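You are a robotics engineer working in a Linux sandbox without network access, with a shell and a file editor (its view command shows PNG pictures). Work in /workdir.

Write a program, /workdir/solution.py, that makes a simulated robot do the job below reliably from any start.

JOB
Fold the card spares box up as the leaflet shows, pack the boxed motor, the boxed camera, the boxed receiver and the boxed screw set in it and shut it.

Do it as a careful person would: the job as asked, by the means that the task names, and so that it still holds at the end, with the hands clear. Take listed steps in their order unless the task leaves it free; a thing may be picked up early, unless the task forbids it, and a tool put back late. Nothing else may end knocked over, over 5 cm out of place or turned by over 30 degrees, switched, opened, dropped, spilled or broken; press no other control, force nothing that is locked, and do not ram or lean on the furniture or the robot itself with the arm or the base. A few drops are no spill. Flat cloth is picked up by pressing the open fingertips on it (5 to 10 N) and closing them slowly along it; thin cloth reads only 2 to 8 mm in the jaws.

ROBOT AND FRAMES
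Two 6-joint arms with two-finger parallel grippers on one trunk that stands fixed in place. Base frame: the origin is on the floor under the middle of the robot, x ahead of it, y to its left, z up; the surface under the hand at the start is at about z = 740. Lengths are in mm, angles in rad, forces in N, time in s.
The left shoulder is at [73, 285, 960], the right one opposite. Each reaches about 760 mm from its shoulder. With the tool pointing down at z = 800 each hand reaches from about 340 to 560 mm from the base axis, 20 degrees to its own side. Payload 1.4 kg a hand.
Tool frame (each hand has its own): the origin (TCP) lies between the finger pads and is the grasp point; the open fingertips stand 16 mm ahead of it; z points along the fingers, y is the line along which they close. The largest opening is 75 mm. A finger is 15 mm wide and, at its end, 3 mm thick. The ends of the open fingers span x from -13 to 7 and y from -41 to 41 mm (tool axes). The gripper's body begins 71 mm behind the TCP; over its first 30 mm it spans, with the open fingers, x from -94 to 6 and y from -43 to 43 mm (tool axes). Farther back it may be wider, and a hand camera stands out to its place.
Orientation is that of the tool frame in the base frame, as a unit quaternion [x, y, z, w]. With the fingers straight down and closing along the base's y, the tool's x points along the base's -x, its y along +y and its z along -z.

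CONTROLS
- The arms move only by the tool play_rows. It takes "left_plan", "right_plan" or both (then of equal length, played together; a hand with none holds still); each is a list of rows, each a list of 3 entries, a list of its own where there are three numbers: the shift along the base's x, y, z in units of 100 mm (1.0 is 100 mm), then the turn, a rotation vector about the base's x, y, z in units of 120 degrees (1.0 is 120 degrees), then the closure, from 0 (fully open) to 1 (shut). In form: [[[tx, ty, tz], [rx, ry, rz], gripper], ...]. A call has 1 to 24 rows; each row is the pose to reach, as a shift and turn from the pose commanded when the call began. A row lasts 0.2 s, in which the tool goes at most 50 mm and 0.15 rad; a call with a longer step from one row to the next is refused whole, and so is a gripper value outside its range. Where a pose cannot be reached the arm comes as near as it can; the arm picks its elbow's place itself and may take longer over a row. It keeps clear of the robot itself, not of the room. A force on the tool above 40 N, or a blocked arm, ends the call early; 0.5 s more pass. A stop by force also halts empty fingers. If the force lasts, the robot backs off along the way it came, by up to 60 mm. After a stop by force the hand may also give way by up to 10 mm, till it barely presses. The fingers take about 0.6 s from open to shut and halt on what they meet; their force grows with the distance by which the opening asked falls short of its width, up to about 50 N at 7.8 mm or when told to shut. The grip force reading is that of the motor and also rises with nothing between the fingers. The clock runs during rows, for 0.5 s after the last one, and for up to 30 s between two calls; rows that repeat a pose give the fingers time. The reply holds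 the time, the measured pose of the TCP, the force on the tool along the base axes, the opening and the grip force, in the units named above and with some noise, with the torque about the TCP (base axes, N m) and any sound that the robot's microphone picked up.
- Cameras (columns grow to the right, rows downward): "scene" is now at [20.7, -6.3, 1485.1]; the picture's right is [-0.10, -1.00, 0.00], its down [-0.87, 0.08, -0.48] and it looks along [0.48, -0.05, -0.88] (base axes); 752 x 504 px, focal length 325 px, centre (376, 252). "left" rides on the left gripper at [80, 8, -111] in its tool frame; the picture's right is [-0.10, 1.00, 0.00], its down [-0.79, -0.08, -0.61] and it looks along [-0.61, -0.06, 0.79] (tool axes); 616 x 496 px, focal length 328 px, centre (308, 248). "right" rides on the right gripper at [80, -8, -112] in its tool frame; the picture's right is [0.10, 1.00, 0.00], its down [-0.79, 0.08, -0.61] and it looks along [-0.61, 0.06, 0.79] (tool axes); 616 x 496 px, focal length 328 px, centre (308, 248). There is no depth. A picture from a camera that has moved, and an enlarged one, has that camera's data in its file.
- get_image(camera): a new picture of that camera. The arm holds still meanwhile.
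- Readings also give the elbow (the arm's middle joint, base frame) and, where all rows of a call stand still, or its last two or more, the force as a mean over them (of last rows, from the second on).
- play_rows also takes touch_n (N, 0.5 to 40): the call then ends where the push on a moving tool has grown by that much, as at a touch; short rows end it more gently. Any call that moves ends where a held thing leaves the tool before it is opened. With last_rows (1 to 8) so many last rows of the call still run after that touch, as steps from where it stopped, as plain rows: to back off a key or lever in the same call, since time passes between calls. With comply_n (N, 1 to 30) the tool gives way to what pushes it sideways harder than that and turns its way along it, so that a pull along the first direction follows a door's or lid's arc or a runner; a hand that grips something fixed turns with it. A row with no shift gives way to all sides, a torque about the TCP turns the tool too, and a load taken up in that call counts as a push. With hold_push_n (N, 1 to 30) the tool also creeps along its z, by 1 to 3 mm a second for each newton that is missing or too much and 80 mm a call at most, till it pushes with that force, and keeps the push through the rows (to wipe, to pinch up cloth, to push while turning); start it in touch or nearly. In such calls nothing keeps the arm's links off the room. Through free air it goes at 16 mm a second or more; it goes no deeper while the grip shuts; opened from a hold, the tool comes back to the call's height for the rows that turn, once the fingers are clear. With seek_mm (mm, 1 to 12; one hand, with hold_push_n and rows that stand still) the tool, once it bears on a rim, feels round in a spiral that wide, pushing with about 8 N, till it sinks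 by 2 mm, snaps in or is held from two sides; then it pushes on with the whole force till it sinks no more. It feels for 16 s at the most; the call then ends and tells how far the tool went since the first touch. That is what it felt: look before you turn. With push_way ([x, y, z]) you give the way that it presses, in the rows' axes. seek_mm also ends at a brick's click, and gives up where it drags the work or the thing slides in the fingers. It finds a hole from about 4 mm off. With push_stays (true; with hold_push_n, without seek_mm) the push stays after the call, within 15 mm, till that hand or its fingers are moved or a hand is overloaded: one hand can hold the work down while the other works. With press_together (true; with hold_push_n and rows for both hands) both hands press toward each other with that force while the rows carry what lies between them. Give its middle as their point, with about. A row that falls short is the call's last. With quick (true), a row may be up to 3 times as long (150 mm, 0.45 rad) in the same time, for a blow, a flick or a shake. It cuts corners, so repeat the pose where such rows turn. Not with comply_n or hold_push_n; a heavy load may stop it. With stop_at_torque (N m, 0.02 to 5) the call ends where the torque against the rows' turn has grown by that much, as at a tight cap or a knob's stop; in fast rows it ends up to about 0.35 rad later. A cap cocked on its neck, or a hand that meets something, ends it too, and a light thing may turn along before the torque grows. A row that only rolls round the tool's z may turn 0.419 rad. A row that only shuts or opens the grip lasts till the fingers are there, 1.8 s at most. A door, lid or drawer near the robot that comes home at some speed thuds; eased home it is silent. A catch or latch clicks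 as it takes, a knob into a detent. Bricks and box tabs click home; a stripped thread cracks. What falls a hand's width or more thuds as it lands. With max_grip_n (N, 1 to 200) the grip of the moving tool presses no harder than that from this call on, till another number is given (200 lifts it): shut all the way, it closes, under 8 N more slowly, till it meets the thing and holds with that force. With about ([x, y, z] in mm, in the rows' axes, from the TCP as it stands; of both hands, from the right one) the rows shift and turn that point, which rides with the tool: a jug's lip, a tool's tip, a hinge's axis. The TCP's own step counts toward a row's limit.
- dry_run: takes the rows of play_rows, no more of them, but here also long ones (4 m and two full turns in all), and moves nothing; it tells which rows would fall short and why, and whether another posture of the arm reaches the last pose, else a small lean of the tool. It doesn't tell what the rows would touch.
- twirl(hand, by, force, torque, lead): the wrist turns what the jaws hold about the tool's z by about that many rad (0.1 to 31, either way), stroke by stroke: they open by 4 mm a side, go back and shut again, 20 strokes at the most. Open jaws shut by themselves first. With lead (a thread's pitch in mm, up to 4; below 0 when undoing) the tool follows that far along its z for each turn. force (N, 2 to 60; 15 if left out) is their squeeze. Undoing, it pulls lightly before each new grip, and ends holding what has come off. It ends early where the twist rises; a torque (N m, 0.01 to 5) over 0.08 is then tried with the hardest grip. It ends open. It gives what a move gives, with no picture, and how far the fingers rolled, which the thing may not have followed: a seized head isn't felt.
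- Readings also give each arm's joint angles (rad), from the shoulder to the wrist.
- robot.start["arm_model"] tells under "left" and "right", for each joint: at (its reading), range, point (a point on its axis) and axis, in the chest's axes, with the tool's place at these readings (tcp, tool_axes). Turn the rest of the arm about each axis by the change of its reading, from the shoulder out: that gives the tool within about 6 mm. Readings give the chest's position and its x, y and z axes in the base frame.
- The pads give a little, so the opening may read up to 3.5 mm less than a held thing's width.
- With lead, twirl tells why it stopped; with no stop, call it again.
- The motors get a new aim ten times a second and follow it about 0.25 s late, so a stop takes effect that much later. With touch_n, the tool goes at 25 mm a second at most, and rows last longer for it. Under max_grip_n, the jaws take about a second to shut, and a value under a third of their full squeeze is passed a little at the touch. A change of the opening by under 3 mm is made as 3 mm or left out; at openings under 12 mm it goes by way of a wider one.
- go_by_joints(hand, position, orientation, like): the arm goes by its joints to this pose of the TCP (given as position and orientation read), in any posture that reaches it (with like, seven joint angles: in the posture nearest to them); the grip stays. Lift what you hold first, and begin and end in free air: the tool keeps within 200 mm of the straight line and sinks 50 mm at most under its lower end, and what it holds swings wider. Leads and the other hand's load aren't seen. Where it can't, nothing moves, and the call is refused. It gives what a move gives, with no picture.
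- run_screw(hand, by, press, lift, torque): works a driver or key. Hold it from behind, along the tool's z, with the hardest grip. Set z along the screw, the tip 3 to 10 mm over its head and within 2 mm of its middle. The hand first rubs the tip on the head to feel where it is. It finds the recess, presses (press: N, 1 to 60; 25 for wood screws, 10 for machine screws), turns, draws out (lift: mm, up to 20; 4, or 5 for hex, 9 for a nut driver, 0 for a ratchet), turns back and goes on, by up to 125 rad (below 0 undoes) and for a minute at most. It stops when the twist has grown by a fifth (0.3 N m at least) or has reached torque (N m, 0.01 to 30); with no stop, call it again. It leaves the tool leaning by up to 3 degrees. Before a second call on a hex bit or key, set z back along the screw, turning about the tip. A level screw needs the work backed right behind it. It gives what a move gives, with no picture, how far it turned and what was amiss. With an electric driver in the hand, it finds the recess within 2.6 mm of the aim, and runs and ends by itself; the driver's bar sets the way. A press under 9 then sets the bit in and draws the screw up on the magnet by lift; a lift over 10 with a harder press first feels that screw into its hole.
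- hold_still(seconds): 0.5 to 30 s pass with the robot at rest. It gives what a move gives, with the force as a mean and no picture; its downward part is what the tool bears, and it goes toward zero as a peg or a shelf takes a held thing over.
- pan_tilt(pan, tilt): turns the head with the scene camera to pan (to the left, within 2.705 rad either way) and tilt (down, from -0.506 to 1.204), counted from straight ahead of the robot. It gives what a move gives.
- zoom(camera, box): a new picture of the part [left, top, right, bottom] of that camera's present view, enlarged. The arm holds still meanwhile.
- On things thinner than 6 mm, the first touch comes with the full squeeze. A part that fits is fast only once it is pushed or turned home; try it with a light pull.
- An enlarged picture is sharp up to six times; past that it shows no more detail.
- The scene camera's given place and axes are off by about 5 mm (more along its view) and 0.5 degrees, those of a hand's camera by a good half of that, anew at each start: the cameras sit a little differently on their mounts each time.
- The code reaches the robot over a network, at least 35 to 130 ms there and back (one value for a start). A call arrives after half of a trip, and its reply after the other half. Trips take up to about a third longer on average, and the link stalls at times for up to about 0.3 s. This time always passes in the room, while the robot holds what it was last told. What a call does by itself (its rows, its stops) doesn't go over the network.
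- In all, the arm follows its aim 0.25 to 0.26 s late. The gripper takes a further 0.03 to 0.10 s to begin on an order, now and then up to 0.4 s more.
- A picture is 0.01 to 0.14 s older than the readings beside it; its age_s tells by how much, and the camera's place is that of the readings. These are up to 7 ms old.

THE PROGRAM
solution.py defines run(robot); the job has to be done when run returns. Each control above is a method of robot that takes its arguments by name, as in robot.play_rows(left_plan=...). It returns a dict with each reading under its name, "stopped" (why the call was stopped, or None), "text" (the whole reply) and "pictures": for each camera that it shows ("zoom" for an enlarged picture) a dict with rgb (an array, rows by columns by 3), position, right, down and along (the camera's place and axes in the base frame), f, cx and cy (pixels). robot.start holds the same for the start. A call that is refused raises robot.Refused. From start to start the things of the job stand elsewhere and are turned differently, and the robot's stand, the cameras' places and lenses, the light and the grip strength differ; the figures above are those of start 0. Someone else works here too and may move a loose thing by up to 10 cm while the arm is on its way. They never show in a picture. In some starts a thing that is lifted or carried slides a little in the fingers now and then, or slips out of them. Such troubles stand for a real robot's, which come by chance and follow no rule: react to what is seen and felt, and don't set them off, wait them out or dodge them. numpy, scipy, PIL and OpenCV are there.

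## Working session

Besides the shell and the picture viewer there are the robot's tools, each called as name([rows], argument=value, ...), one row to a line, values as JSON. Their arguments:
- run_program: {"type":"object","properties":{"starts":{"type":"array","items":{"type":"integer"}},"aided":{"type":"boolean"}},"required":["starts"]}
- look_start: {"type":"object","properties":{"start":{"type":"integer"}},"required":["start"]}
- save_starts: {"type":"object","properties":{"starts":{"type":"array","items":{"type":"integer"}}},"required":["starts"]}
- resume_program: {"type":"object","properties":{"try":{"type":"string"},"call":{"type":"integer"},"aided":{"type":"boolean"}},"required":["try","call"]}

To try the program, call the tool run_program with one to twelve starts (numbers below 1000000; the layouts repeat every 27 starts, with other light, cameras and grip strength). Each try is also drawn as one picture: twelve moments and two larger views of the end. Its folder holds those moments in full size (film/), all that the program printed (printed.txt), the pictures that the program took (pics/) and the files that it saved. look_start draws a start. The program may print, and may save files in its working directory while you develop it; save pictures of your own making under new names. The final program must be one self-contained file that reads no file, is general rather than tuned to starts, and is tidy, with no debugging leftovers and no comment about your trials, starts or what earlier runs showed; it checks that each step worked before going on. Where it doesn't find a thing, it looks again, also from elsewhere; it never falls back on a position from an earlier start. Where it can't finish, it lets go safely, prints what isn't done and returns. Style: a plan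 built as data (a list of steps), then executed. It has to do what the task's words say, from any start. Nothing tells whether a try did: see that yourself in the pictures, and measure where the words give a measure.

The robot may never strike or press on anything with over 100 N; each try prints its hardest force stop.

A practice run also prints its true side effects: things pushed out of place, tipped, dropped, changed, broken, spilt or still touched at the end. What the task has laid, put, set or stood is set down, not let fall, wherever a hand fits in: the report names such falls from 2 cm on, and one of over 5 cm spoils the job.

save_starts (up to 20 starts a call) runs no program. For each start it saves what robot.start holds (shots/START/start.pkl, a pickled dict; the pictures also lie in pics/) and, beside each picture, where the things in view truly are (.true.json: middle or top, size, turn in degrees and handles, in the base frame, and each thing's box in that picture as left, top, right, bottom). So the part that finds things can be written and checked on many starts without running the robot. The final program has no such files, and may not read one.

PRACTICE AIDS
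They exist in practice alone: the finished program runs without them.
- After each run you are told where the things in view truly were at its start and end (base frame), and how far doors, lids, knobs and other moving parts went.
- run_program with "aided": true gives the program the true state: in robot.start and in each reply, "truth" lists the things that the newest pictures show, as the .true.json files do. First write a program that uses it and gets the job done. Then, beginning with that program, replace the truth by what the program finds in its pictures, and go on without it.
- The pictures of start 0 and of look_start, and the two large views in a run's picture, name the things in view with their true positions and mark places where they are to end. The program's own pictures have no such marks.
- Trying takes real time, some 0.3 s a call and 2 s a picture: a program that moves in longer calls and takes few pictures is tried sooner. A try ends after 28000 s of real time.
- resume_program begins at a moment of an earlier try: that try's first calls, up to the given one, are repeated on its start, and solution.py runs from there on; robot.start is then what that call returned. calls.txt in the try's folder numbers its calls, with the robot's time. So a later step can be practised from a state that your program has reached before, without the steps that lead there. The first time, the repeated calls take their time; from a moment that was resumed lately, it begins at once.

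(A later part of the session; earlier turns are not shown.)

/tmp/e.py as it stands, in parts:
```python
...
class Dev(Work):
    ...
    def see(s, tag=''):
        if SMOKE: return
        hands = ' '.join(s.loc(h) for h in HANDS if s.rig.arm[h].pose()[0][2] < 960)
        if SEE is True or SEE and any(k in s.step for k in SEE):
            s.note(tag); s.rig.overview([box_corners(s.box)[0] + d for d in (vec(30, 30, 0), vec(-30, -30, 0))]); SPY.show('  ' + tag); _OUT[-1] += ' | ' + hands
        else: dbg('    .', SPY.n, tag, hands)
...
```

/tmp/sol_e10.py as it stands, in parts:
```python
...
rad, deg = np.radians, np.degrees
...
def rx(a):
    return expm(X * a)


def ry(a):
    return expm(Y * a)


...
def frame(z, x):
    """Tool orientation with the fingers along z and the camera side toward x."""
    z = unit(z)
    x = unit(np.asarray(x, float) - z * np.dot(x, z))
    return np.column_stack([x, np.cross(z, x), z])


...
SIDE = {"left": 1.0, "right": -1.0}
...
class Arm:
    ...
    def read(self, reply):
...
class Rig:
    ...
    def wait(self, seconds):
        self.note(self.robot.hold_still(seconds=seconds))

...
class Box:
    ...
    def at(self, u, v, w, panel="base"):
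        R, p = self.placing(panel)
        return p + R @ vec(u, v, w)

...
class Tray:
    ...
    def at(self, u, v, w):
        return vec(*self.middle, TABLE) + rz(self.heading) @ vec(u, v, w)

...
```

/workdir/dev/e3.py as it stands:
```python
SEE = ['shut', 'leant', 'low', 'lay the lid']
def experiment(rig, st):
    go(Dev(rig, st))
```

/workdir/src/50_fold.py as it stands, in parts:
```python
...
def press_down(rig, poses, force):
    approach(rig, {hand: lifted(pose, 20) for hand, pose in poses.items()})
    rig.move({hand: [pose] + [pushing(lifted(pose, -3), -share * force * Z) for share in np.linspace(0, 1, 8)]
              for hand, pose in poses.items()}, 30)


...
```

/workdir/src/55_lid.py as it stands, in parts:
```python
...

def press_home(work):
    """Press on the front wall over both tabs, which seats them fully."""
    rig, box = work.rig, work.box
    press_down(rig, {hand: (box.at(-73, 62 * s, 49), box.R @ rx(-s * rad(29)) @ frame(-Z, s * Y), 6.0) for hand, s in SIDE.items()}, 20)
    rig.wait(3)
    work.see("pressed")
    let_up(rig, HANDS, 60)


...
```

resume_program(try="073_start111", call=464, aided=true)

```text
start 111: the program ran to its end; ended at 1278 s after 31 calls; force stops 0; side effects: spares tray was pushed out of place; picture: runs/078_start111/film.png
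truly, at the start (base frame, mm): card spares box middle [448.0, 150.0, 741.0], turned -94.0 degrees; boxed motor middle [325.0, -58.0, 759.0], turned -93.0 degrees; card spares box inside top [450.0, 150.0, 743.0], turned -94.0 degrees; boxed camera middle [326.0, -148.0, 758.0], turned -86.0 degrees; boxed receiver middle [417.0, -59.0, 754.0], turned -93.0 degrees; boxed screw set middle [418.0, -149.0, 755.0], turned -85.0 degrees; order tray middle [372.0, -104.0, 745.0], turned -89.0 degrees; card spares box right front ear middle [339.0, 38.0, 741.0], turned to -0.0 degrees (shut 90.0, open 0.0); card spares box inner wall middle [298.0, 160.0, 741.0], turned to 0.0 degrees (shut 90.0, open 0.0); card spares box right side middle [440.0, 32.0, 741.0], turned to 0.0 degrees (shut 90.0, open 0.0); card spares box wall top middle [323.0, 159.0, 741.0], turned to -0.0 degrees (shut 90.0, open 0.0); card spares box front wall middle [349.0, 157.0, 741.0], turned to -0.0 degrees (shut 90.0, open 0.0); card spares box right back ear middle [539.0, 25.0, 741.0], turned to 0.0 degrees (shut 90.0, open 0.0); card spares box left front ear middle [355.0, 276.0, 741.0], turned to -0.0 degrees (shut 90.0, open 0.0); card spares box left side middle [456.0, 269.0, 741.0], turned to 0.0 degrees (shut 90.0, open 0.0); landing pad middle [607.0, -263.0, 764.0], its own corners [[616.0, -269.0, 741.0], [533.0, -175.0, 750.0], [596.0, -212.0, 830.0], [711.0, -377.0, 741.0]], 19% lying open
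truly, at the end (base frame, mm): card spares box middle [359.0, 152.0, 742.0], turned -79.0 degrees; card spares box inside top [360.0, 153.0, 743.0], turned -79.0 degrees; card spares box left side middle [340.0, 247.0, 764.0], turned to 90.5 degrees (shut 90.0, open 0.0); card spares box left lid wing middle [345.0, 244.0, 766.0], turned to 88.0 degrees (shut 90.0, open 0.0); card spares box left front ear middle [273.0, 204.0, 764.0], turned to 89.6 degrees (shut 90.0, open 0.0); card spares box wall top middle [287.0, 138.0, 786.0], turned to 95.1 degrees (shut 90.0, open 0.0); card spares box lid middle [366.0, 154.0, 783.0], turned to 95.3 degrees (shut 90.0, open 0.0); card spares box inner wall middle [290.0, 139.0, 764.0], turned to 85.4 degrees (shut 90.0, open 0.0); card spares box front wall middle [283.0, 137.0, 764.0], turned to 89.5 degrees (shut 90.0, open 0.0); card spares box lid flap middle [294.0, 139.0, 762.0], turned to 82.5 degrees (shut 90.0, open 0.0); card spares box back wall middle [435.0, 168.0, 764.0], turned to 87.3 degrees (shut 90.0, open 0.0); order tray middle [305.0, -78.0, 745.0], turned -98.0 degrees; card spares box right back ear middle [445.0, 97.0, 764.0], turned to 89.4 degrees (shut 90.0, open 0.0); card spares box right lid wing middle [382.0, 63.0, 766.0], turned to 87.8 degrees (shut 90.0, open 0.0); card spares box right side middle [378.0, 58.0, 764.0], turned to 90.2 degrees (shut 90.0, open 0.0); landing pad middle [607.0, -263.0, 764.0], its own corners [[616.0, -269.0, 741.0], [533.0, -175.0, 750.0], [596.0, -212.0, 830.0], [711.0, -377.0, 741.0]], 19% lying open
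truly, parts that move: card spares box right front ear turns from 90 (shut) to 0 (open) degrees: -0 at the start, -26.6 to 153.8 on the way, 89.6 at the end; card spares box inner wall turns from 90 (shut) to 0 (open) degrees: 0 at the start, 0 to 111.2 on the way, 85.4 at the end; card spares box right side turns from 90 (shut) to 0 (open) degrees: 0 at the start, 0 to 147.2 on the way, 90.2 at the end; card spares box wall top turns from 90 (shut) to 0 (open) degrees: -0 at the start, -0 to 97.8 on the way, 95.1 at the end; card spares box front wall turns from 90 (shut) to 0 (open) degrees: -0 at the start, -4.4 to 94.1 on the way, 89.5 at the end; card spares box right back ear turns from 90 (shut) to 0 (open) degrees: 0 at the start, -27.1 to 169.9 on the way, 89.4 at the end; card spares box left front ear turns from 90 (shut) to 0 (open) degrees: -0 at the start, -21.6 to 139.7 on the way, 89.6 at the end; card spares box left side turns from 90 (shut) to 0 (open) degrees: 0 at the start, 0 to 145.4 on the way, 90.5 at the end
```

```bash
cd /workdir && ALL=1 dev/oo 078 . 230; grep -n "^LOCKED\|^EARS_IN\|^AJAR\|LID_HELD =" src/*.py
```

```text
55 LOOK 362,154,10 m0.76 err -1,-1,0.3 F=89 top=81 in=98 B=87 lid=95 tk=84 L=90 lfe=90 lbe=89 lw=88 R=90 rfe=90 rbe=90 rw=86
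variant (-72.5, 10, 6.0, 20)
61 pressed | 359,153,741 -79 0 in=85 llw=88 lf=82 rlw=88 top=95 | L [-79 65 46] l11,29 o5.5 F[ 0 1 28] R [-76 -65 46] l10,-29 o6.2 F[ 1 0 25]
64 LOOK 362,154,10 m0.81 err -1,-1,0.2 top=95(80!) in=86(100!) 
variant (-71, 0, 0.0, 20)
70 pressed | 359,152,741 -79 0 | L [-78 66 45] l1,28 o0.0 F[-1 1 26] R [-75 -66 45] l1,-28 o0.0 F[ 0 -2 25]
73 LOOK 362,154,10 m0.81 err -1,-1,0.2 top=95(80!) in=86(100!) 
variant (-72.5, 10, 6.0, 27)
79 pressed | 359,152,742 -79 0 | L [-79 64 45] l11,29 o5.0 F[-1 1 33] R [-78 -66 41] l11,-28 o6.2 F[ 1 -2 30]
82 LOOK 362,154,10 m0.81 err -1,-0,0.2 top=95(80!) in=85(100!) 
src/35_track.py:130:LOCKED = dict(zip(FRONT, (90, 80, 100)), **{hand + part: 90 for hand in HANDS for part in (" side", " front ear")})
src/35_track.py:131:EARS_IN = {hand + " back ear": 90 for hand in HANDS}
src/55_lid.py:4:AJAR = 155.0
src/55_lid.py:5:LID_HELD = 62.0
```

```bash
cd /workdir && python3 - <<'E'
p='src/55_lid.py'; s=open(p).read()
old=s[s.index('def press_home(work):'):s.index('    rig.wait(3)\n    work.see("pressed")')]
new='''def press_home(work):
    """Press on the front wall over both tabs, which seats them fully; the hands lean so that the inner wall bears it."""
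    rig, box = work.rig, work.box
    slopes = {hand: box.R @ ry(rad(10)) @ rx(-s * rad(29)) @ frame(-Z, s * Y) for hand, s in SIDE.items()}
    press_down(rig, {hand: (box.at(-72, 62 * s, 49), slopes[hand], 6.0) for hand, s in SIDE.items()}, 20)
'''
s=s.replace(old,new); open(p,'w').write(s)
E
export OMP_NUM_THREADS=1 OPENBLAS_NUM_THREADS=1; LAY="3 14 2 10" dev/go dev/e3.py 2>&1 | grep -i "lay_blank\|press_home\|smoke"; cp -r src keep/src_079
```

```text
lag right press_home 3:-108 14:-108 10:-102 (3) turn 17 j1 8
hands aim press_home 14:6 2:11 10:15 (3) body/finger
smoke done 381 calls 3999 rows
```

run_program(starts=[138,109,110,114,116,117,119,123,124,125,130,132], aided=true)

```text
start 138: the program ran to its end; ended at 1166 s after 452 calls; force stops 0; side effects: none; picture: runs/079_start138/film.png
truly, at the start (base frame, mm): card spares box middle [448.0, 150.0, 741.0], turned -94.0 degrees; boxed motor middle [325.0, -58.0, 759.0], turned -93.0 degrees; card spares box inside top [450.0, 150.0, 743.0], turned -94.0 degrees; boxed camera middle [326.0, -148.0, 758.0], turned -86.0 degrees; boxed receiver middle [417.0, -59.0, 754.0], turned -93.0 degrees; boxed screw set middle [418.0, -149.0, 755.0], turned -85.0 degrees; order tray middle [372.0, -104.0, 745.0], turned -89.0 degrees; card spares box right front ear middle [339.0, 38.0, 741.0], turned to -0.0 degrees (shut 90.0, open 0.0); card spares box inner wall middle [298.0, 160.0, 741.0], turned to 0.0 degrees (shut 90.0, open 0.0); card spares box wall top middle [323.0, 159.0, 741.0], turned to -0.0 degrees (shut 90.0, open 0.0); card spares box front wall middle [349.0, 157.0, 741.0], turned to -0.0 degrees (shut 90.0, open 0.0); card spares box right side middle [440.0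, 32.0, 741.0], turned to 0.0 degrees (shut 90.0, open 0.0); card spares box left front ear middle [355.0, 276.0, 741.0], turned to -0.0 degrees (shut 90.0, open 0.0); card spares box left side middle [456.0, 269.0, 741.0], turned to 0.0 degrees (shut 90.0, open 0.0); card spares box right back ear middle [539.0, 25.0, 741.0], turned to 0.0 degrees (shut 90.0, open 0.0); card spares box back wall middle [547.0, 144.0, 741.0], turned to -0.0 degrees (shut 90.0, open 0.0)
truly, at the end (base frame, mm): card spares box middle [361.0, 152.0, 741.0], turned -79.0 degrees; card spares box inside top [362.0, 153.0, 743.0], turned -79.0 degrees; boxed receiver middle [390.0, 197.0, 753.0], turned -79.0 degrees; boxed screw set middle [403.0, 122.0, 754.0], turned -79.0 degrees; card spares box left lid wing middle [347.0, 244.0, 767.0], turned to 88.0 degrees (shut 90.0, open 0.0); card spares box left side middle [342.0, 247.0, 764.0], turned to 89.8 degrees (shut 90.0, open 0.0); card spares box left front ear middle [275.0, 205.0, 764.0], turned to 89.6 degrees (shut 90.0, open 0.0); card spares box left back ear middle [419.0, 236.0, 764.0], turned to 89.4 degrees (shut 90.0, open 0.0); card spares box lid middle [367.0, 154.0, 785.0], turned to 94.2 degrees (shut 90.0, open 0.0); card spares box wall top middle [288.0, 138.0, 786.0], turned to 94.9 degrees (shut 90.0, open 0.0); card spares box lid flap middle [296.0, 140.0, 765.0], turned to 83.8 degrees (shut 90.0, open 0.0); card spares box inner wall middle [292.0, 139.0, 764.0], turned to 85.5 degrees (shut 90.0, open 0.0); card spares box front wall middle [285.0, 138.0, 764.0], turned to 89.4 degrees (shut 90.0, open 0.0); card spares box back wall middle [437.0, 167.0, 764.0], turned to 87.3 degrees (shut 90.0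, open 0.0); order tray middle [372.0, -103.0, 745.0], turned -89.0 degrees; card spares box right front ear middle [302.0, 72.0, 764.0], turned to 89.6 degrees (shut 90.0, open 0.0)
truly, parts that move: card spares box right front ear turns from 90 (shut) to 0 (open) degrees: -0 at the start, -27.1 to 156.9 on the way, 89.6 at the end; card spares box inner wall turns from 90 (shut) to 0 (open) degrees: 0 at the start, 0 to 110.3 on the way, 85.5 at the end; card spares box wall top turns from 90 (shut) to 0 (open) degrees: -0 at the start, -0 to 97.8 on the way, 94.9 at the end; card spares box front wall turns from 90 (shut) to 0 (open) degrees: -0 at the start, -0 to 96.9 on the way, 89.4 at the end; card spares box right side turns from 90 (shut) to 0 (open) degrees: 0 at the start, 0 to 147.3 on the way, 89.8 at the end; card spares box left front ear turns from 90 (shut) to 0 (open) degrees: -0 at the start, -21.1 to 140.6 on the way, 89.6 at the end; card spares box left side turns from 90 (shut) to 0 (open) degrees: 0 at the start, 0 to 145.2 on the way, 89.8 at the end; card spares box right back ear turns from 90 (shut) to 0 (open) degrees: 0 at the start, -27.6 to 172 on the way, 89.3 at the end

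start 109: the program ran to its end; ended at 1187 s after 452 calls; force stops 0; side effects: none; picture: runs/079_start109/film.png
truly, at the start (base frame, mm): card spares box middle [364.0, 94.0, 741.0], turned -83.0 degrees; boxed motor middle [292.0, -143.0, 759.0], turned -96.0 degrees; card spares box inside top [366.0, 94.0, 743.0], turned -83.0 degrees; boxed camera middle [289.0, -233.0, 758.0], turned -88.0 degrees; boxed receiver middle [384.0, -148.0, 754.0], turned -96.0 degrees; boxed screw set middle [381.0, -238.0, 755.0], turned -88.0 degrees; order tray middle [337.0, -191.0, 745.0], turned -92.0 degrees; card spares box front wall middle [266.0, 82.0, 741.0], turned to -0.0 degrees (shut 90.0, open 0.0); card spares box wall top middle [240.0, 79.0, 741.0], turned to -0.0 degrees (shut 90.0, open 0.0); card spares box inner wall middle [215.0, 76.0, 741.0], turned to 0.0 degrees (shut 90.0, open 0.0); card spares box right side middle [378.0, -24.0, 741.0], turned to 0.0 degrees (shut 90.0, open 0.0); card spares box right front ear middle [277.0, -36.0, 741.0], turned to -0.0 degrees (shut 90.0, open 0.0); card spares box left side middle [350.0, 212.0, 741.0], turned to 0.0 degrees (shut 90.0, open 0.0); card spares box left front ear middle [249.0, 200.0, 741.0], turned to -0.0 degrees (shut 90.0, open 0.0); card spares box back wall middle [463.0, 106.0, 741.0], turned to -0.0 degrees (shut 90.0, open 0.0); card spares box right back ear middle [476.0, -12.0, 741.0], turned to 0.0 degrees (shut 90.0, open 0.0)
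truly, at the end (base frame, mm): card spares box middle [364.0, 72.0, 741.0], turned -93.0 degrees; boxed motor middle [345.0, 112.0, 758.0], turned -93.0 degrees; card spares box inside top [366.0, 72.0, 743.0], turned -93.0 degrees; boxed camera middle [339.0, 38.0, 757.0], turned -91.0 degrees; boxed receiver middle [403.0, 108.0, 753.0], turned -93.0 degrees; boxed screw set middle [398.0, 35.0, 754.0], turned -92.0 degrees; order tray middle [337.0, -191.0, 745.0], turned -92.0 degrees; card spares box left side middle [368.0, 168.0, 764.0], turned to 89.8 degrees (shut 90.0, open 0.0); card spares box left lid wing middle [373.0, 164.0, 767.0], turned to 87.9 degrees (shut 90.0, open 0.0); card spares box left back ear middle [441.0, 140.0, 764.0], turned to 89.4 degrees (shut 90.0, open 0.0); card spares box wall top middle [291.0, 75.0, 786.0], turned to 94.5 degrees (shut 90.0, open 0.0); landing pad middle [557.0, -363.0, 764.0], its own corners [[566.0, -369.0, 741.0], [483.0, -275.0, 750.0], [546.0, -312.0, 830.0], [661.0, -477.0, 741.0]], 19% lying open; card spares box lid middle [371.0, 72.0, 785.0], turned to 94.2 degrees (shut 90.0, open 0.0); card spares box lid flap middle [298.0, 75.0, 765.0], turned to 83.8 degrees (shut 90.0, open 0.0); card spares box front wall middle [287.0, 75.0, 764.0], turned to 89.4 degrees (shut 90.0, open 0.0); card spares box inner wall middle [294.0, 75.0, 764.0], turned to 86.0 degrees (shut 90.0, open 0.0)
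truly, parts that move: card spares box front wall turns from 90 (shut) to 0 (open) degrees: -0 at the start, -0 to 97.4 on the way, 89.4 at the end; card spares box wall top turns from 90 (shut) to 0 (open) degrees: -0 at the start, -0 to 98 on the way, 94.5 at the end; card spares box inner wall turns from 90 (shut) to 0 (open) degrees: 0 at the start, 0 to 108.4 on the way, 86 at the end; card spares box right side turns from 90 (shut) to 0 (open) degrees: 0 at the start, -0.1 to 146.9 on the way, 89.8 at the end; card spares box right front ear turns from 90 (shut) to 0 (open) degrees: -0 at the start, -25.8 to 158.1 on the way, 89.6 at the end; card spares box left side turns from 90 (shut) to 0 (open) degrees: 0 at the start, 0 to 144.6 on the way, 89.8 at the end; card spares box left front ear turns from 90 (shut) to 0 (open) degrees: -0 at the start, -19.5 to 138.4 on the way, 89.6 at the end; card spares box back wall turns from 90 (shut) to 0 (open) degrees: -0 at the start, -0.1 to 90.7 on the way, 87.2 at the end

start 110: the program ran to its end; ended at 1203 s after 467 calls; force stops 0; side effects: none; picture: runs/079_start110/film.png
truly, at the start (base frame, mm): card spares box middle [474.0, 155.0, 741.0], turned -65.0 degrees; boxed motor middle [394.0, -116.0, 759.0], turned -90.0 degrees; card spares box inside top [475.0, 155.0, 743.0], turned -65.0 degrees; boxed camera middle [401.0, -206.0, 758.0], turned -82.0 degrees; boxed receiver middle [486.0, -112.0, 754.0], turned -89.0 degrees; boxed screw set middle [493.0, -201.0, 755.0], turned -82.0 degrees; card spares box inner wall middle [337.0, 91.0, 741.0], turned to 0.0 degrees (shut 90.0, open 0.0); card spares box wall top middle [360.0, 102.0, 741.0], turned to -0.0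 degrees (shut 90.0, open 0.0); card spares box front wall middle [384.0, 113.0, 741.0], turned to -0.0 degrees (shut 90.0, open 0.0); card spares box left front ear middle [331.0, 219.0, 741.0], turned to -0.0 degrees (shut 90.0, open 0.0); card spares box right front ear middle [432.0, 4.0, 741.0], turned to -0.0 degrees (shut 90.0, open 0.0); card spares box left side middle [423.0, 263.0, 741.0], turned to 0.0 degrees (shut 90.0, open 0.0); card spares box right side middle [524.0, 47.0, 741.0], turned to 0.0 degrees (shut 90.0, open 0.0); order tray middle [443.0, -159.0, 745.0], turned -86.0 degrees; card spares box back wall middle [564.0, 197.0, 741.0], turned to -0.0 degrees (shut 90.0, open 0.0); card spares box left back ear middle [513.0, 304.0, 741.0], turned to 0.0 degrees (shut 90.0, open 0.0)
truly, at the end (base frame, mm): card spares box middle [358.0, 104.0, 742.0], turned -84.0 degrees; card spares box inside top [359.0, 104.0, 743.0], turned -84.0 degrees; boxed receiver middle [388.0, 144.0, 753.0], turned -84.0 degrees; card spares box left side middle [347.0, 200.0, 764.0], turned to 89.9 degrees (shut 90.0, open 0.0); card spares box left lid wing middle [352.0, 196.0, 766.0], turned to 88.1 degrees (shut 90.0, open 0.0); card spares box left back ear middle [423.0, 182.0, 764.0], turned to 89.4 degrees (shut 90.0, open 0.0); card spares box wall top middle [284.0, 96.0, 786.0], turned to 95.1 degrees (shut 90.0, open 0.0); card spares box lid middle [365.0, 104.0, 783.0], turned to 95.3 degrees (shut 90.0, open 0.0); card spares box inner wall middle [288.0, 96.0, 764.0], turned to 85.5 degrees (shut 90.0, open 0.0); card spares box front wall middle [281.0, 95.0, 764.0], turned to 89.4 degrees (shut 90.0, open 0.0); card spares box lid flap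 middle [292.0, 96.0, 762.0], turned to 82.5 degrees (shut 90.0, open 0.0); card spares box back wall middle [435.0, 112.0, 764.0], turned to 87.4 degrees (shut 90.0, open 0.0); order tray middle [443.0, -159.0, 745.0], turned -86.0 degrees; card spares box right front ear middle [292.0, 28.0, 764.0], turned to 89.6 degrees (shut 90.0, open 0.0); card spares box right back ear middle [438.0, 41.0, 764.0], turned to 89.4 degrees (shut 90.0, open 0.0); card spares box right lid wing middle [373.0, 12.0, 766.0], turned to 87.8 degrees (shut 90.0, open 0.0)
truly, parts that move: card spares box inner wall turns from 90 (shut) to 0 (open) degrees: 0 at the start, 0 to 109.3 on the way, 85.5 at the end; card spares box wall top turns from 90 (shut) to 0 (open) degrees: -0 at the start, -0 to 97.7 on the way, 95.1 at the end; card spares box front wall turns from 90 (shut) to 0 (open) degrees: -0 at the start, -0 to 95.7 on the way, 89.4 at the end; card spares box left front ear turns from 90 (shut) to 0 (open) degrees: -0 at the start, -21.1 to 139.6 on the way, 89.6 at the end; card spares box right front ear turns from 90 (shut) to 0 (open) degrees: -0 at the start, -26.8 to 156.4 on the way, 89.6 at the end; card spares box left side turns from 90 (shut) to 0 (open) degrees: 0 at the start, 0 to 145.3 on the way, 89.9 at the end; card spares box right side turns from 90 (shut) to 0 (open) degrees: 0 at the start, 0 to 147.3 on the way, 89.8 at the end; card spares box back wall turns from 90 (shut) to 0 (open) degrees: -0 at the start, -0 to 90.7 on the way, 87.4 at the end

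start 114: the program ran to its end; ended at 1205 s after 467 calls; force stops 0; side effects: none; picture: runs/079_start114/film.png
truly, at the start (base frame, mm): card spares box middle [437.0, 150.0, 741.0], turned -70.0 degrees; boxed motor middle [360.0, -80.0, 759.0], turned -101.0 degrees; card spares box inside top [439.0, 151.0, 743.0], turned -70.0 degrees; boxed camera middle [348.0, -169.0, 758.0], turned -94.0 degrees; boxed receiver middle [451.0, -94.0, 754.0], turned -101.0 degrees; boxed screw set middle [439.0, -183.0, 755.0], turned -94.0 degrees; card spares box wall top middle [320.0, 107.0, 741.0], turned to -0.0 degrees (shut 90.0, open 0.0); card spares box inner wall middle [296.0, 98.0, 741.0], turned to 0.0 degrees (shut 90.0, open 0.0); card spares box front wall middle [344.0, 116.0, 741.0], turned to -0.0 degrees (shut 90.0, open 0.0); card spares box left front ear middle [300.0, 226.0, 741.0], turned to -0.0 degrees (shut 90.0, open 0.0); card spares box left side middle [396.0, 262.0, 741.0], turned to 0.0 degrees (shut 90.0, open 0.0); card spares box right front ear middle [384.0, 3.0, 741.0], turned to -0.0 degrees (shut 90.0, open 0.0); order tray middle [400.0, -131.0, 745.0], turned -98.0 degrees; card spares box right side middle [479.0, 39.0, 741.0], turned to 0.0 degrees (shut 90.0, open 0.0); card spares box back wall middle [530.0, 185.0, 741.0], turned to -0.0 degrees (shut 90.0, open 0.0); card spares box left back ear middle [488.0, 296.0, 741.0], turned to 0.0 degrees (shut 90.0, open 0.0)
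truly, at the end (base frame, mm): card spares box middle [340.0, 138.0, 742.0], turned -78.0 degrees; boxed motor middle [311.0, 171.0, 758.0], turned -78.0 degrees; card spares box inside top [341.0, 138.0, 743.0], turned -78.0 degrees; boxed receiver middle [369.0, 184.0, 753.0], turned -78.0 degrees; boxed screw set middle [384.0, 110.0, 754.0], turned -77.0 degrees; card spares box left side middle [319.0, 232.0, 764.0], turned to 90.0 degrees (shut 90.0, open 0.0); card spares box left lid wing middle [325.0, 230.0, 766.0], turned to 88.0 degrees (shut 90.0, open 0.0); card spares box left back ear middle [396.0, 223.0, 764.0], turned to 89.4 degrees (shut 90.0, open 0.0); card spares box lid middle [347.0, 139.0, 783.0], turned to 95.3 degrees (shut 90.0, open 0.0); card spares box wall top middle [268.0, 122.0, 786.0], turned to 95.1 degrees (shut 90.0, open 0.0); card spares box inner wall middle [271.0, 123.0, 764.0], turned to 85.5 degrees (shut 90.0, open 0.0); card spares box lid flap middle [275.0, 124.0, 762.0], turned to 82.5 degrees (shut 90.0, open 0.0); card spares box front wall middle [265.0, 122.0, 764.0], turned to 89.4 degrees (shut 90.0, open 0.0); card spares box back wall middle [416.0, 154.0, 764.0], turned to 87.4 degrees (shut 90.0, open 0.0); order tray middle [400.0, -131.0, 745.0], turned -98.0 degrees; card spares box right front ear middle [282.0, 56.0, 764.0], turned to 89.6 degrees (shut 90.0, open 0.0)
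truly, parts that move: card spares box wall top turns from 90 (shut) to 0 (open) degrees: -0 at the start, -0 to 97.5 on the way, 95.1 at the end; card spares box inner wall turns from 90 (shut) to 0 (open) degrees: 0 at the start, 0 to 109.3 on the way, 85.5 at the end; card spares box front wall turns from 90 (shut) to 0 (open) degrees: -0 at the start, -0 to 97 on the way, 89.4 at the end; card spares box left front ear turns from 90 (shut) to 0 (open) degrees: -0 at the start, -23.2 to 139.3 on the way, 89.6 at the end; card spares box left side turns from 90 (shut) to 0 (open) degrees: 0 at the start, 0 to 146 on the way, 90 at the end; card spares box right front ear turns from 90 (shut) to 0 (open) degrees: -0 at the start, -25.9 to 158.8 on the way, 89.6 at the end; card spares box right side turns from 90 (shut) to 0 (open) degrees: 0 at the start, 0 to 146.9 on the way, 89.8 at the end; card spares box back wall turns from 90 (shut) to 0 (open) degrees: -0 at the start, -0 to 90.7 on the way, 87.4 at the end

start 116: the program ran to its end; ended at 1226 s after 467 calls; force stops 0; side effects: none; picture: runs/079_start116/film.png
truly, at the start (base frame, mm): card spares box middle [455.0, 180.0, 741.0], turned -101.0 degrees; boxed motor middle [348.0, -44.0, 759.0], turned -96.0 degrees; card spares box inside top [457.0, 179.0, 743.0], turned -101.0 degrees; boxed camera middle [345.0, -134.0, 758.0], turned -88.0 degrees; boxed receiver middle [440.0, -50.0, 754.0], turned -96.0 degrees; boxed screw set middle [437.0, -140.0, 755.0], turned -88.0 degrees; order tray middle [393.0, -92.0, 745.0], turned -92.0 degrees; card spares box inner wall middle [307.0, 207.0, 741.0], turned to 0.0 degrees (shut 90.0, open 0.0); card spares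 box wall top middle [332.0, 202.0, 741.0], turned to -0.0 degrees (shut 90.0, open 0.0); card spares box right front ear middle [333.0, 81.0, 741.0], turned to -0.0 degrees (shut 90.0, open 0.0); card spares box front wall middle [358.0, 198.0, 741.0], turned to -0.0 degrees (shut 90.0, open 0.0); card spares box right side middle [433.0, 62.0, 741.0], turned to 0.0 degrees (shut 90.0, open 0.0); card spares box left front ear middle [377.0, 315.0, 741.0], turned to -0.0 degrees (shut 90.0, open 0.0); landing pad middle [607.0, -263.0, 764.0], its own corners [[616.0, -269.0, 741.0], [533.0, -175.0, 750.0], [596.0, -212.0, 830.0], [711.0, -377.0, 741.0]], 19% lying open; card spares box left side middle [477.0, 297.0, 741.0], turned to 0.0 degrees (shut 90.0, open 0.0); card spares box right back ear middle [530.0, 45.0, 741.0], turned to 0.0 degrees (shut 90.0, open 0.0)
truly, at the end (base frame, mm): card spares box middle [369.0, 168.0, 742.0], turned -76.0 degrees; card spares box inside top [370.0, 168.0, 743.0], turned -76.0 degrees; boxed receiver middle [398.0, 213.0, 753.0], turned -78.0 degrees; card spares box left side middle [346.0, 262.0, 764.0], turned to 90.0 degrees (shut 90.0, open 0.0); card spares box left lid wing middle [352.0, 259.0, 766.0], turned to 87.7 degrees (shut 90.0, open 0.0); card spares box left front ear middle [281.0, 217.0, 764.0], turned to 89.6 degrees (shut 90.0, open 0.0); card spares box left back ear middle [423.0, 254.0, 764.0], turned to 89.4 degrees (shut 90.0, open 0.0); card spares box wall top middle [297.0, 150.0, 786.0], turned to 95.1 degrees (shut 90.0, open 0.0); card spares box lid middle [376.0, 170.0, 783.0], turned to 95.1 degrees (shut 90.0, open 0.0); card spares box inner wall middle [301.0, 151.0, 764.0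], turned to 85.4 degrees (shut 90.0, open 0.0); card spares box front wall middle [294.0, 150.0, 764.0], turned to 89.4 degrees (shut 90.0, open 0.0); card spares box lid flap middle [305.0, 152.0, 762.0], turned to 82.7 degrees (shut 90.0, open 0.0); card spares box back wall middle [444.0, 186.0, 764.0], turned to 87.3 degrees (shut 90.0, open 0.0); card spares box right front ear middle [314.0, 84.0, 764.0], turned to 89.6 degrees (shut 90.0, open 0.0); card spares box right back ear middle [457.0, 116.0, 764.0], turned to 89.4 degrees (shut 90.0, open 0.0); card spares box right lid wing middle [396.0, 79.0, 766.0], turned to 87.9 degrees (shut 90.0, open 0.0)
truly, parts that move: card spares box inner wall turns from 90 (shut) to 0 (open) degrees: 0 at the start, 0 to 109.3 on the way, 85.4 at the end; card spares box wall top turns from 90 (shut) to 0 (open) degrees: -0 at the start, -0 to 97.4 on the way, 95.1 at the end; card spares box right front ear turns from 90 (shut) to 0 (open) degrees: -0 at the start, -26.9 to 159.4 on the way, 89.6 at the end; card spares box front wall turns from 90 (shut) to 0 (open) degrees: -0 at the start, -0 to 95.8 on the way, 89.4 at the end; card spares box right side turns from 90 (shut) to 0 (open) degrees: 0 at the start, 0 to 147.2 on the way, 89.8 at the end; card spares box left front ear turns from 90 (shut) to 0 (open) degrees: -0 at the start, -23.2 to 142.3 on the way, 89.6 at the end; card spares box left side turns from 90 (shut) to 0 (open) degrees: 0 at the start, 0 to 146 on the way, 90 at the end; card spares box right back ear turns from 90 (shut) to 0 (open) degrees: 0 at the start, -27.4 to 166.3 on the way, 89.4 at the end

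start 117: the program ran to its end; ended at 281 s after 130 calls; force stops 0; side effects: none; picture: runs/079_start117/film.png
truly, at the start (base frame, mm): card spares box middle [368.0, 89.0, 741.0], turned -88.0 degrees; boxed motor middle [225.0, -135.0, 759.0], turned -100.0 degrees; card spares box inside top [369.0, 89.0, 743.0], turned -88.0 degrees; boxed camera middle [215.0, -224.0, 758.0], turned -93.0 degrees; boxed receiver middle [316.0, -147.0, 754.0], turned -100.0 degrees; boxed screw set middle [306.0, -236.0, 755.0], turned -92.0 degrees; card spares box front wall middle [269.0, 85.0, 741.0], turned to -0.0 degrees (shut 90.0, open 0.0); card spares box wall top middle [243.0, 84.0, 741.0], turned to -0.0 degrees (shut 90.0, open 0.0); card spares box inner wall middle [217.0, 83.0, 741.0], turned to 0.0 degrees (shut 90.0, open 0.0); card spares box right front ear middle [271.0, -34.0, 741.0], turned to -0.0 degrees (shut 90.0, open 0.0); card spares box right side middle [373.0, -30.0, 741.0], turned to 0.0 degrees (shut 90.0, open 0.0); order tray middle [265.0, -185.0, 745.0], turned -96.0 degrees; card spares box left front ear middle [261.0, 204.0, 741.0], turned to -0.0 degrees (shut 90.0, open 0.0); card spares box left side middle [363.0, 208.0, 741.0], turned to 0.0 degrees (shut 90.0, open 0.0); card spares box back wall middle [467.0, 93.0, 741.0], turned to -0.0 degrees (shut 90.0, open 0.0); card spares box right back ear middle [471.0, -26.0, 741.0], turned to 0.0 degrees (shut 90.0, open 0.0)
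truly, at the end (base frame, mm): card spares box middle [355.0, 138.0, 741.0], turned -103.0 degrees; boxed motor middle [225.0, -135.0, 759.0], turned -100.0 degrees; card spares box inside top [357.0, 138.0, 743.0], turned -103.0 degrees; boxed camera middle [215.0, -224.0, 758.0], turned -93.0 degrees; boxed receiver middle [316.0, -147.0, 754.0], turned -100.0 degrees; boxed screw set middle [306.0, -236.0, 755.0], turned -92.0 degrees; card spares box left front ear middle [279.0, 261.0, 763.0], turned to -8.6 degrees (shut 90.0, open 0.0); card spares box left side middle [377.0, 235.0, 764.0], turned to 84.4 degrees (shut 90.0, open 0.0); order tray middle [265.0, -185.0, 745.0], turned -96.0 degrees; landing pad middle [507.0, -363.0, 764.0], its own corners [[516.0, -369.0, 741.0], [433.0, -275.0, 750.0], [496.0, -312.0, 830.0], [611.0, -477.0, 741.0]], 19% lying open; card spares box wall top middle [233.0, 166.0, 742.0], turned to 0.0 degrees (shut 90.0, open 0.0); card spares box front wall middle [258.0, 160.0, 742.0], turned to 0.1 degrees (shut 90.0, open 0.0); card spares box inner wall middle [208.0, 172.0, 742.0], turned to 0.0 degrees (shut 90.0, open 0.0); card spares box left back ear middle [474.0, 217.0, 763.0], turned to -8.9 degrees (shut 90.0, open 0.0); card spares box back wall middle [452.0, 116.0, 743.0], turned to 3.8 degrees (shut 90.0, open 0.0); blue club t-shirt middle [542.0, 526.0, 779.0], its own corners (two of the hem, then the upper outer ends) [[547.0, 607.0, 746.0], [565.0, 531.0, 745.0], [444.0, 510.0, 745.0], [615.0, 587.0, 747.0]], the middle of its top edge [489.0, 434.0, 746.0], 17% lying open
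truly, parts that move: card spares box front wall turns from 90 (shut) to 0 (open) degrees: -0 at the start, -0 to 1.3 on the way, 0.1 at the end; card spares box wall top turns from 90 (shut) to 0 (open) degrees: -0 at the start, -0 to -0 on the way, 0 at the end; card spares box inner wall turns from 90 (shut) to 0 (open) degrees: 0 at the start, 0 to 0 on the way, 0 at the end; card spares box right front ear turns from 90 (shut) to 0 (open) degrees: -0 at the start, -0 to 0.1 on the way, 0.1 at the end; card spares box right side turns from 90 (shut) to 0 (open) degrees: 0 at the start, -0.1 to 56.3 on the way, 20.3 at the end; card spares box left front ear turns from 90 (shut) to 0 (open) degrees: -0 at the start, -20.3 to -0 on the way, -8.6 at the end; card spares box left side turns from 90 (shut) to 0 (open) degrees: 0 at the start, -0.1 to 145 on the way, 84.4 at the end; card spares box back wall turns from 90 (shut) to 0 (open) degrees: -0 at the start, -0.2 to 23.1 on the way, 3.8 at the end
fold the right side up: the left hand did not get hold of the right side
fold the right side up: the left hand did not get hold of the right side
fold the right side up: the left hand did not get hold of the right side

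start 119: the program ran to its end; ended at 1238 s after 475 calls; force stops 0; side effects: none; picture: runs/079_start119/film.png
truly, at the start (base frame, mm): card spares box middle [358.0, 63.0, 741.0], turned -81.0 degrees; boxed motor middle [243.0, -161.0, 759.0], turned -93.0 degrees; card spares box inside top [359.0, 64.0, 743.0], turned -81.0 degrees; boxed camera middle [244.0, -251.0, 758.0], turned -86.0 degrees; boxed receiver middle [335.0, -162.0, 754.0], turned -93.0 degrees; boxed screw set middle [336.0, -252.0, 755.0], turned -85.0 degrees; card spares box front wall middle [260.0, 47.0, 741.0], turned to -0.0 degrees (shut 90.0, open 0.0); card spares box wall top middle [234.0, 43.0, 741.0], turned to -0.0 degrees (shut 90.0, open 0.0); card spares box inner wall middle [209.0, 39.0, 741.0], turned to 0.0 degrees (shut 90.0, open 0.0); order tray middle [290.0, -207.0, 745.0], turned -89.0 degrees; card spares box right front ear middle [276.0, -71.0, 741.0], turned to -0.0 degrees (shut 90.0, open 0.0); card spares box left front ear middle [238.0, 164.0, 741.0], turned to -0.0 degrees (shut 90.0, open 0.0); card spares box right side middle [377.0, -54.0, 741.0], turned to 0.0 degrees (shut 90.0, open 0.0); card spares box left side middle [339.0, 181.0, 741.0], turned to 0.0 degrees (shut 90.0, open 0.0); card spares box back wall middle [456.0, 79.0, 741.0], turned to -0.0 degrees (shut 90.0, open 0.0); landing pad middle [507.0, -363.0, 764.0], its own corners [[516.0, -369.0, 741.0], [433.0, -275.0, 750.0], [496.0, -312.0, 830.0], [611.0, -477.0, 741.0]], 19% lying open
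truly, at the end (base frame, mm): card spares box middle [371.0, 51.0, 741.0], turned -95.0 degrees; boxed motor middle [352.0, 90.0, 758.0], turned -95.0 degrees; card spares box inside top [373.0, 50.0, 743.0], turned -95.0 degrees; boxed camera middle [345.0, 18.0, 757.0], turned -97.0 degrees; boxed receiver middle [412.0, 87.0, 753.0], turned -95.0 degrees; boxed screw set middle [406.0, 11.0, 754.0], turned -95.0 degrees; order tray middle [290.0, -206.0, 745.0], turned -89.0 degrees; landing pad middle [507.0, -363.0, 764.0], its own corners [[516.0, -369.0, 741.0], [433.0, -275.0, 750.0], [496.0, -312.0, 830.0], [611.0, -477.0, 741.0]], 19% lying open; card spares box left side middle [380.0, 147.0, 764.0], turned to 89.8 degrees (shut 90.0, open 0.0); card spares box left lid wing middle [384.0, 142.0, 766.0], turned to 88.1 degrees (shut 90.0, open 0.0); card spares box left back ear middle [451.0, 115.0, 764.0], turned to 89.4 degrees (shut 90.0, open 0.0); card spares box wall top middle [298.0, 57.0, 787.0], turned to 87.3 degrees (shut 90.0, open 0.0); blue club t-shirt middle [542.0, 526.0, 779.0], its own corners (two of the hem, then the upper outer ends) [[547.0, 607.0, 746.0], [565.0, 531.0, 745.0], [444.0, 510.0, 745.0], [615.0, 587.0, 747.0]], the middle of its top edge [489.0, 434.0, 746.0], 17% lying open; shirt tub middle [532.0, 535.0, 782.0], turned 180.0 degrees; card spares box inner wall middle [301.0, 57.0, 765.0], turned to 93.2 degrees (shut 90.0, open 0.0); card spares box lid middle [378.0, 50.0, 783.0], turned to 95.3 degrees (shut 90.0, open 0.0)
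truly, parts that move: card spares box front wall turns from 90 (shut) to 0 (open) degrees: -0 at the start, -0 to 93.3 on the way, 89.4 at the end; card spares box wall top turns from 90 (shut) to 0 (open) degrees: -0 at the start, -0 to 97.9 on the way, 87.3 at the end; card spares box inner wall turns from 90 (shut) to 0 (open) degrees: 0 at the start, 0 to 109.8 on the way, 93.2 at the end; card spares box right front ear turns from 90 (shut) to 0 (open) degrees: -0 at the start, -26.8 to 157 on the way, 89.6 at the end; card spares box left front ear turns from 90 (shut) to 0 (open) degrees: -0 at the start, -19.9 to 141 on the way, 89.6 at the end; card spares box right side turns from 90 (shut) to 0 (open) degrees: 0 at the start, 0 to 147.2 on the way, 89.7 at the end; card spares box left side turns from 90 (shut) to 0 (open) degrees: 0 at the start, 0 to 144.8 on the way, 89.8 at the end; card spares box back wall turns from 90 (shut) to 0 (open) degrees: -0 at the start, -0 to 90.7 on the way, 87.3 at the end

start 123: the program ran to its end; ended at 1218 s after 465 calls; force stops 0; side effects: none; picture: runs/079_start123/film.png
truly, at the start (base frame, mm): card spares box middle [432.0, 197.0, 741.0], turned -103.0 degrees; boxed motor middle [334.0, -89.0, 759.0], turned -89.0 degrees; card spares box inside top [434.0, 197.0, 743.0], turned -103.0 degrees; boxed camera middle [342.0, -178.0, 758.0], turned -81.0 degrees; boxed receiver middle [425.0, -82.0, 754.0], turned -88.0 degrees; boxed screw set middle [434.0, -172.0, 755.0], turned -81.0 degrees; card spares box front wall middle [335.0, 220.0, 741.0], turned to -0.0 degrees (shut 90.0, open 0.0); card spares box wall top middle [310.0, 226.0, 741.0], turned to -0.0 degrees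 (shut 90.0, open 0.0); card spares box inner wall middle [285.0, 232.0, 741.0], turned to 0.0 degrees (shut 90.0, open 0.0); card spares box right front ear middle [306.0, 105.0, 741.0], turned to -0.0 degrees (shut 90.0, open 0.0); card spares box right side middle [405.0, 81.0, 741.0], turned to 0.0 degrees (shut 90.0, open 0.0); card spares box left front ear middle [360.0, 336.0, 741.0], turned to -0.0 degrees (shut 90.0, open 0.0); order tray middle [384.0, -130.0, 745.0], turned -85.0 degrees; card spares box left side middle [459.0, 313.0, 741.0], turned to 0.0 degrees (shut 90.0, open 0.0); card spares box back wall middle [529.0, 175.0, 741.0], turned to -0.0 degrees (shut 90.0, open 0.0); card spares box right back ear middle [501.0, 59.0, 741.0], turned to 0.0 degrees (shut 90.0, open 0.0)
truly, at the end (base frame, mm): card spares box middle [365.0, 134.0, 742.0], turned -83.0 degrees; card spares box inside top [366.0, 134.0, 743.0], turned -83.0 degrees; boxed receiver middle [398.0, 178.0, 753.0], turned -83.0 degrees; card spares box left lid wing middle [357.0, 227.0, 771.0], turned to 87.7 degrees (shut 90.0, open 0.0); card spares box left side middle [353.0, 230.0, 764.0], turned to 89.9 degrees (shut 90.0, open 0.0); card spares box left front ear middle [283.0, 192.0, 764.0], turned to 89.6 degrees (shut 90.0, open 0.0); card spares box left back ear middle [429.0, 214.0, 764.0], turned to 89.4 degrees (shut 90.0, open 0.0); card spares box lid middle [372.0, 135.0, 788.0], turned to 91.7 degrees (shut 90.0, open 0.0); card spares box wall top middle [292.0, 125.0, 786.0], turned to 95.1 degrees (shut 90.0, open 0.0); card spares box lid flap middle [300.0, 126.0, 771.0], turned to 86.2 degrees (shut 90.0, open 0.0); card spares box inner wall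 middle [295.0, 125.0, 764.0], turned to 85.5 degrees (shut 90.0, open 0.0); card spares box front wall middle [288.0, 124.0, 764.0], turned to 89.4 degrees (shut 90.0, open 0.0); order tray middle [384.0, -130.0, 745.0], turned -85.0 degrees; card spares box back wall middle [442.0, 144.0, 764.0], turned to 87.1 degrees (shut 90.0, open 0.0); card spares box right front ear middle [300.0, 57.0, 764.0], turned to 89.6 degrees (shut 90.0, open 0.0); card spares box right lid wing middle [380.0, 43.0, 771.0], turned to 87.6 degrees (shut 90.0, open 0.0)
truly, parts that move: card spares box front wall turns from 90 (shut) to 0 (open) degrees: -0 at the start, -0 to 96.4 on the way, 89.4 at the end; card spares box wall top turns from 90 (shut) to 0 (open) degrees: -0 at the start, -0 to 97.5 on the way, 95.1 at the end; card spares box inner wall turns from 90 (shut) to 0 (open) degrees: 0 at the start, 0 to 109.6 on the way, 85.5 at the end; card spares box right front ear turns from 90 (shut) to 0 (open) degrees: -0 at the start, -27.8 to 159.9 on the way, 89.6 at the end; card spares box right side turns from 90 (shut) to 0 (open) degrees: 0 at the start, 0 to 147.6 on the way, 89.8 at the end; card spares box left front ear turns from 90 (shut) to 0 (open) degrees: -0 at the start, -23.6 to 143.1 on the way, 89.6 at the end; card spares box left side turns from 90 (shut) to 0 (open) degrees: 0 at the start, 0 to 146.2 on the way, 89.9 at the end; card spares box back wall turns from 90 (shut) to 0 (open) degrees: -0 at the start, -0 to 90.7 on the way, 87.1 at the end

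start 124: the program ran to its end; ended at 1228 s after 465 calls; force stops 0; side effects: none; picture: runs/079_start124/film.png
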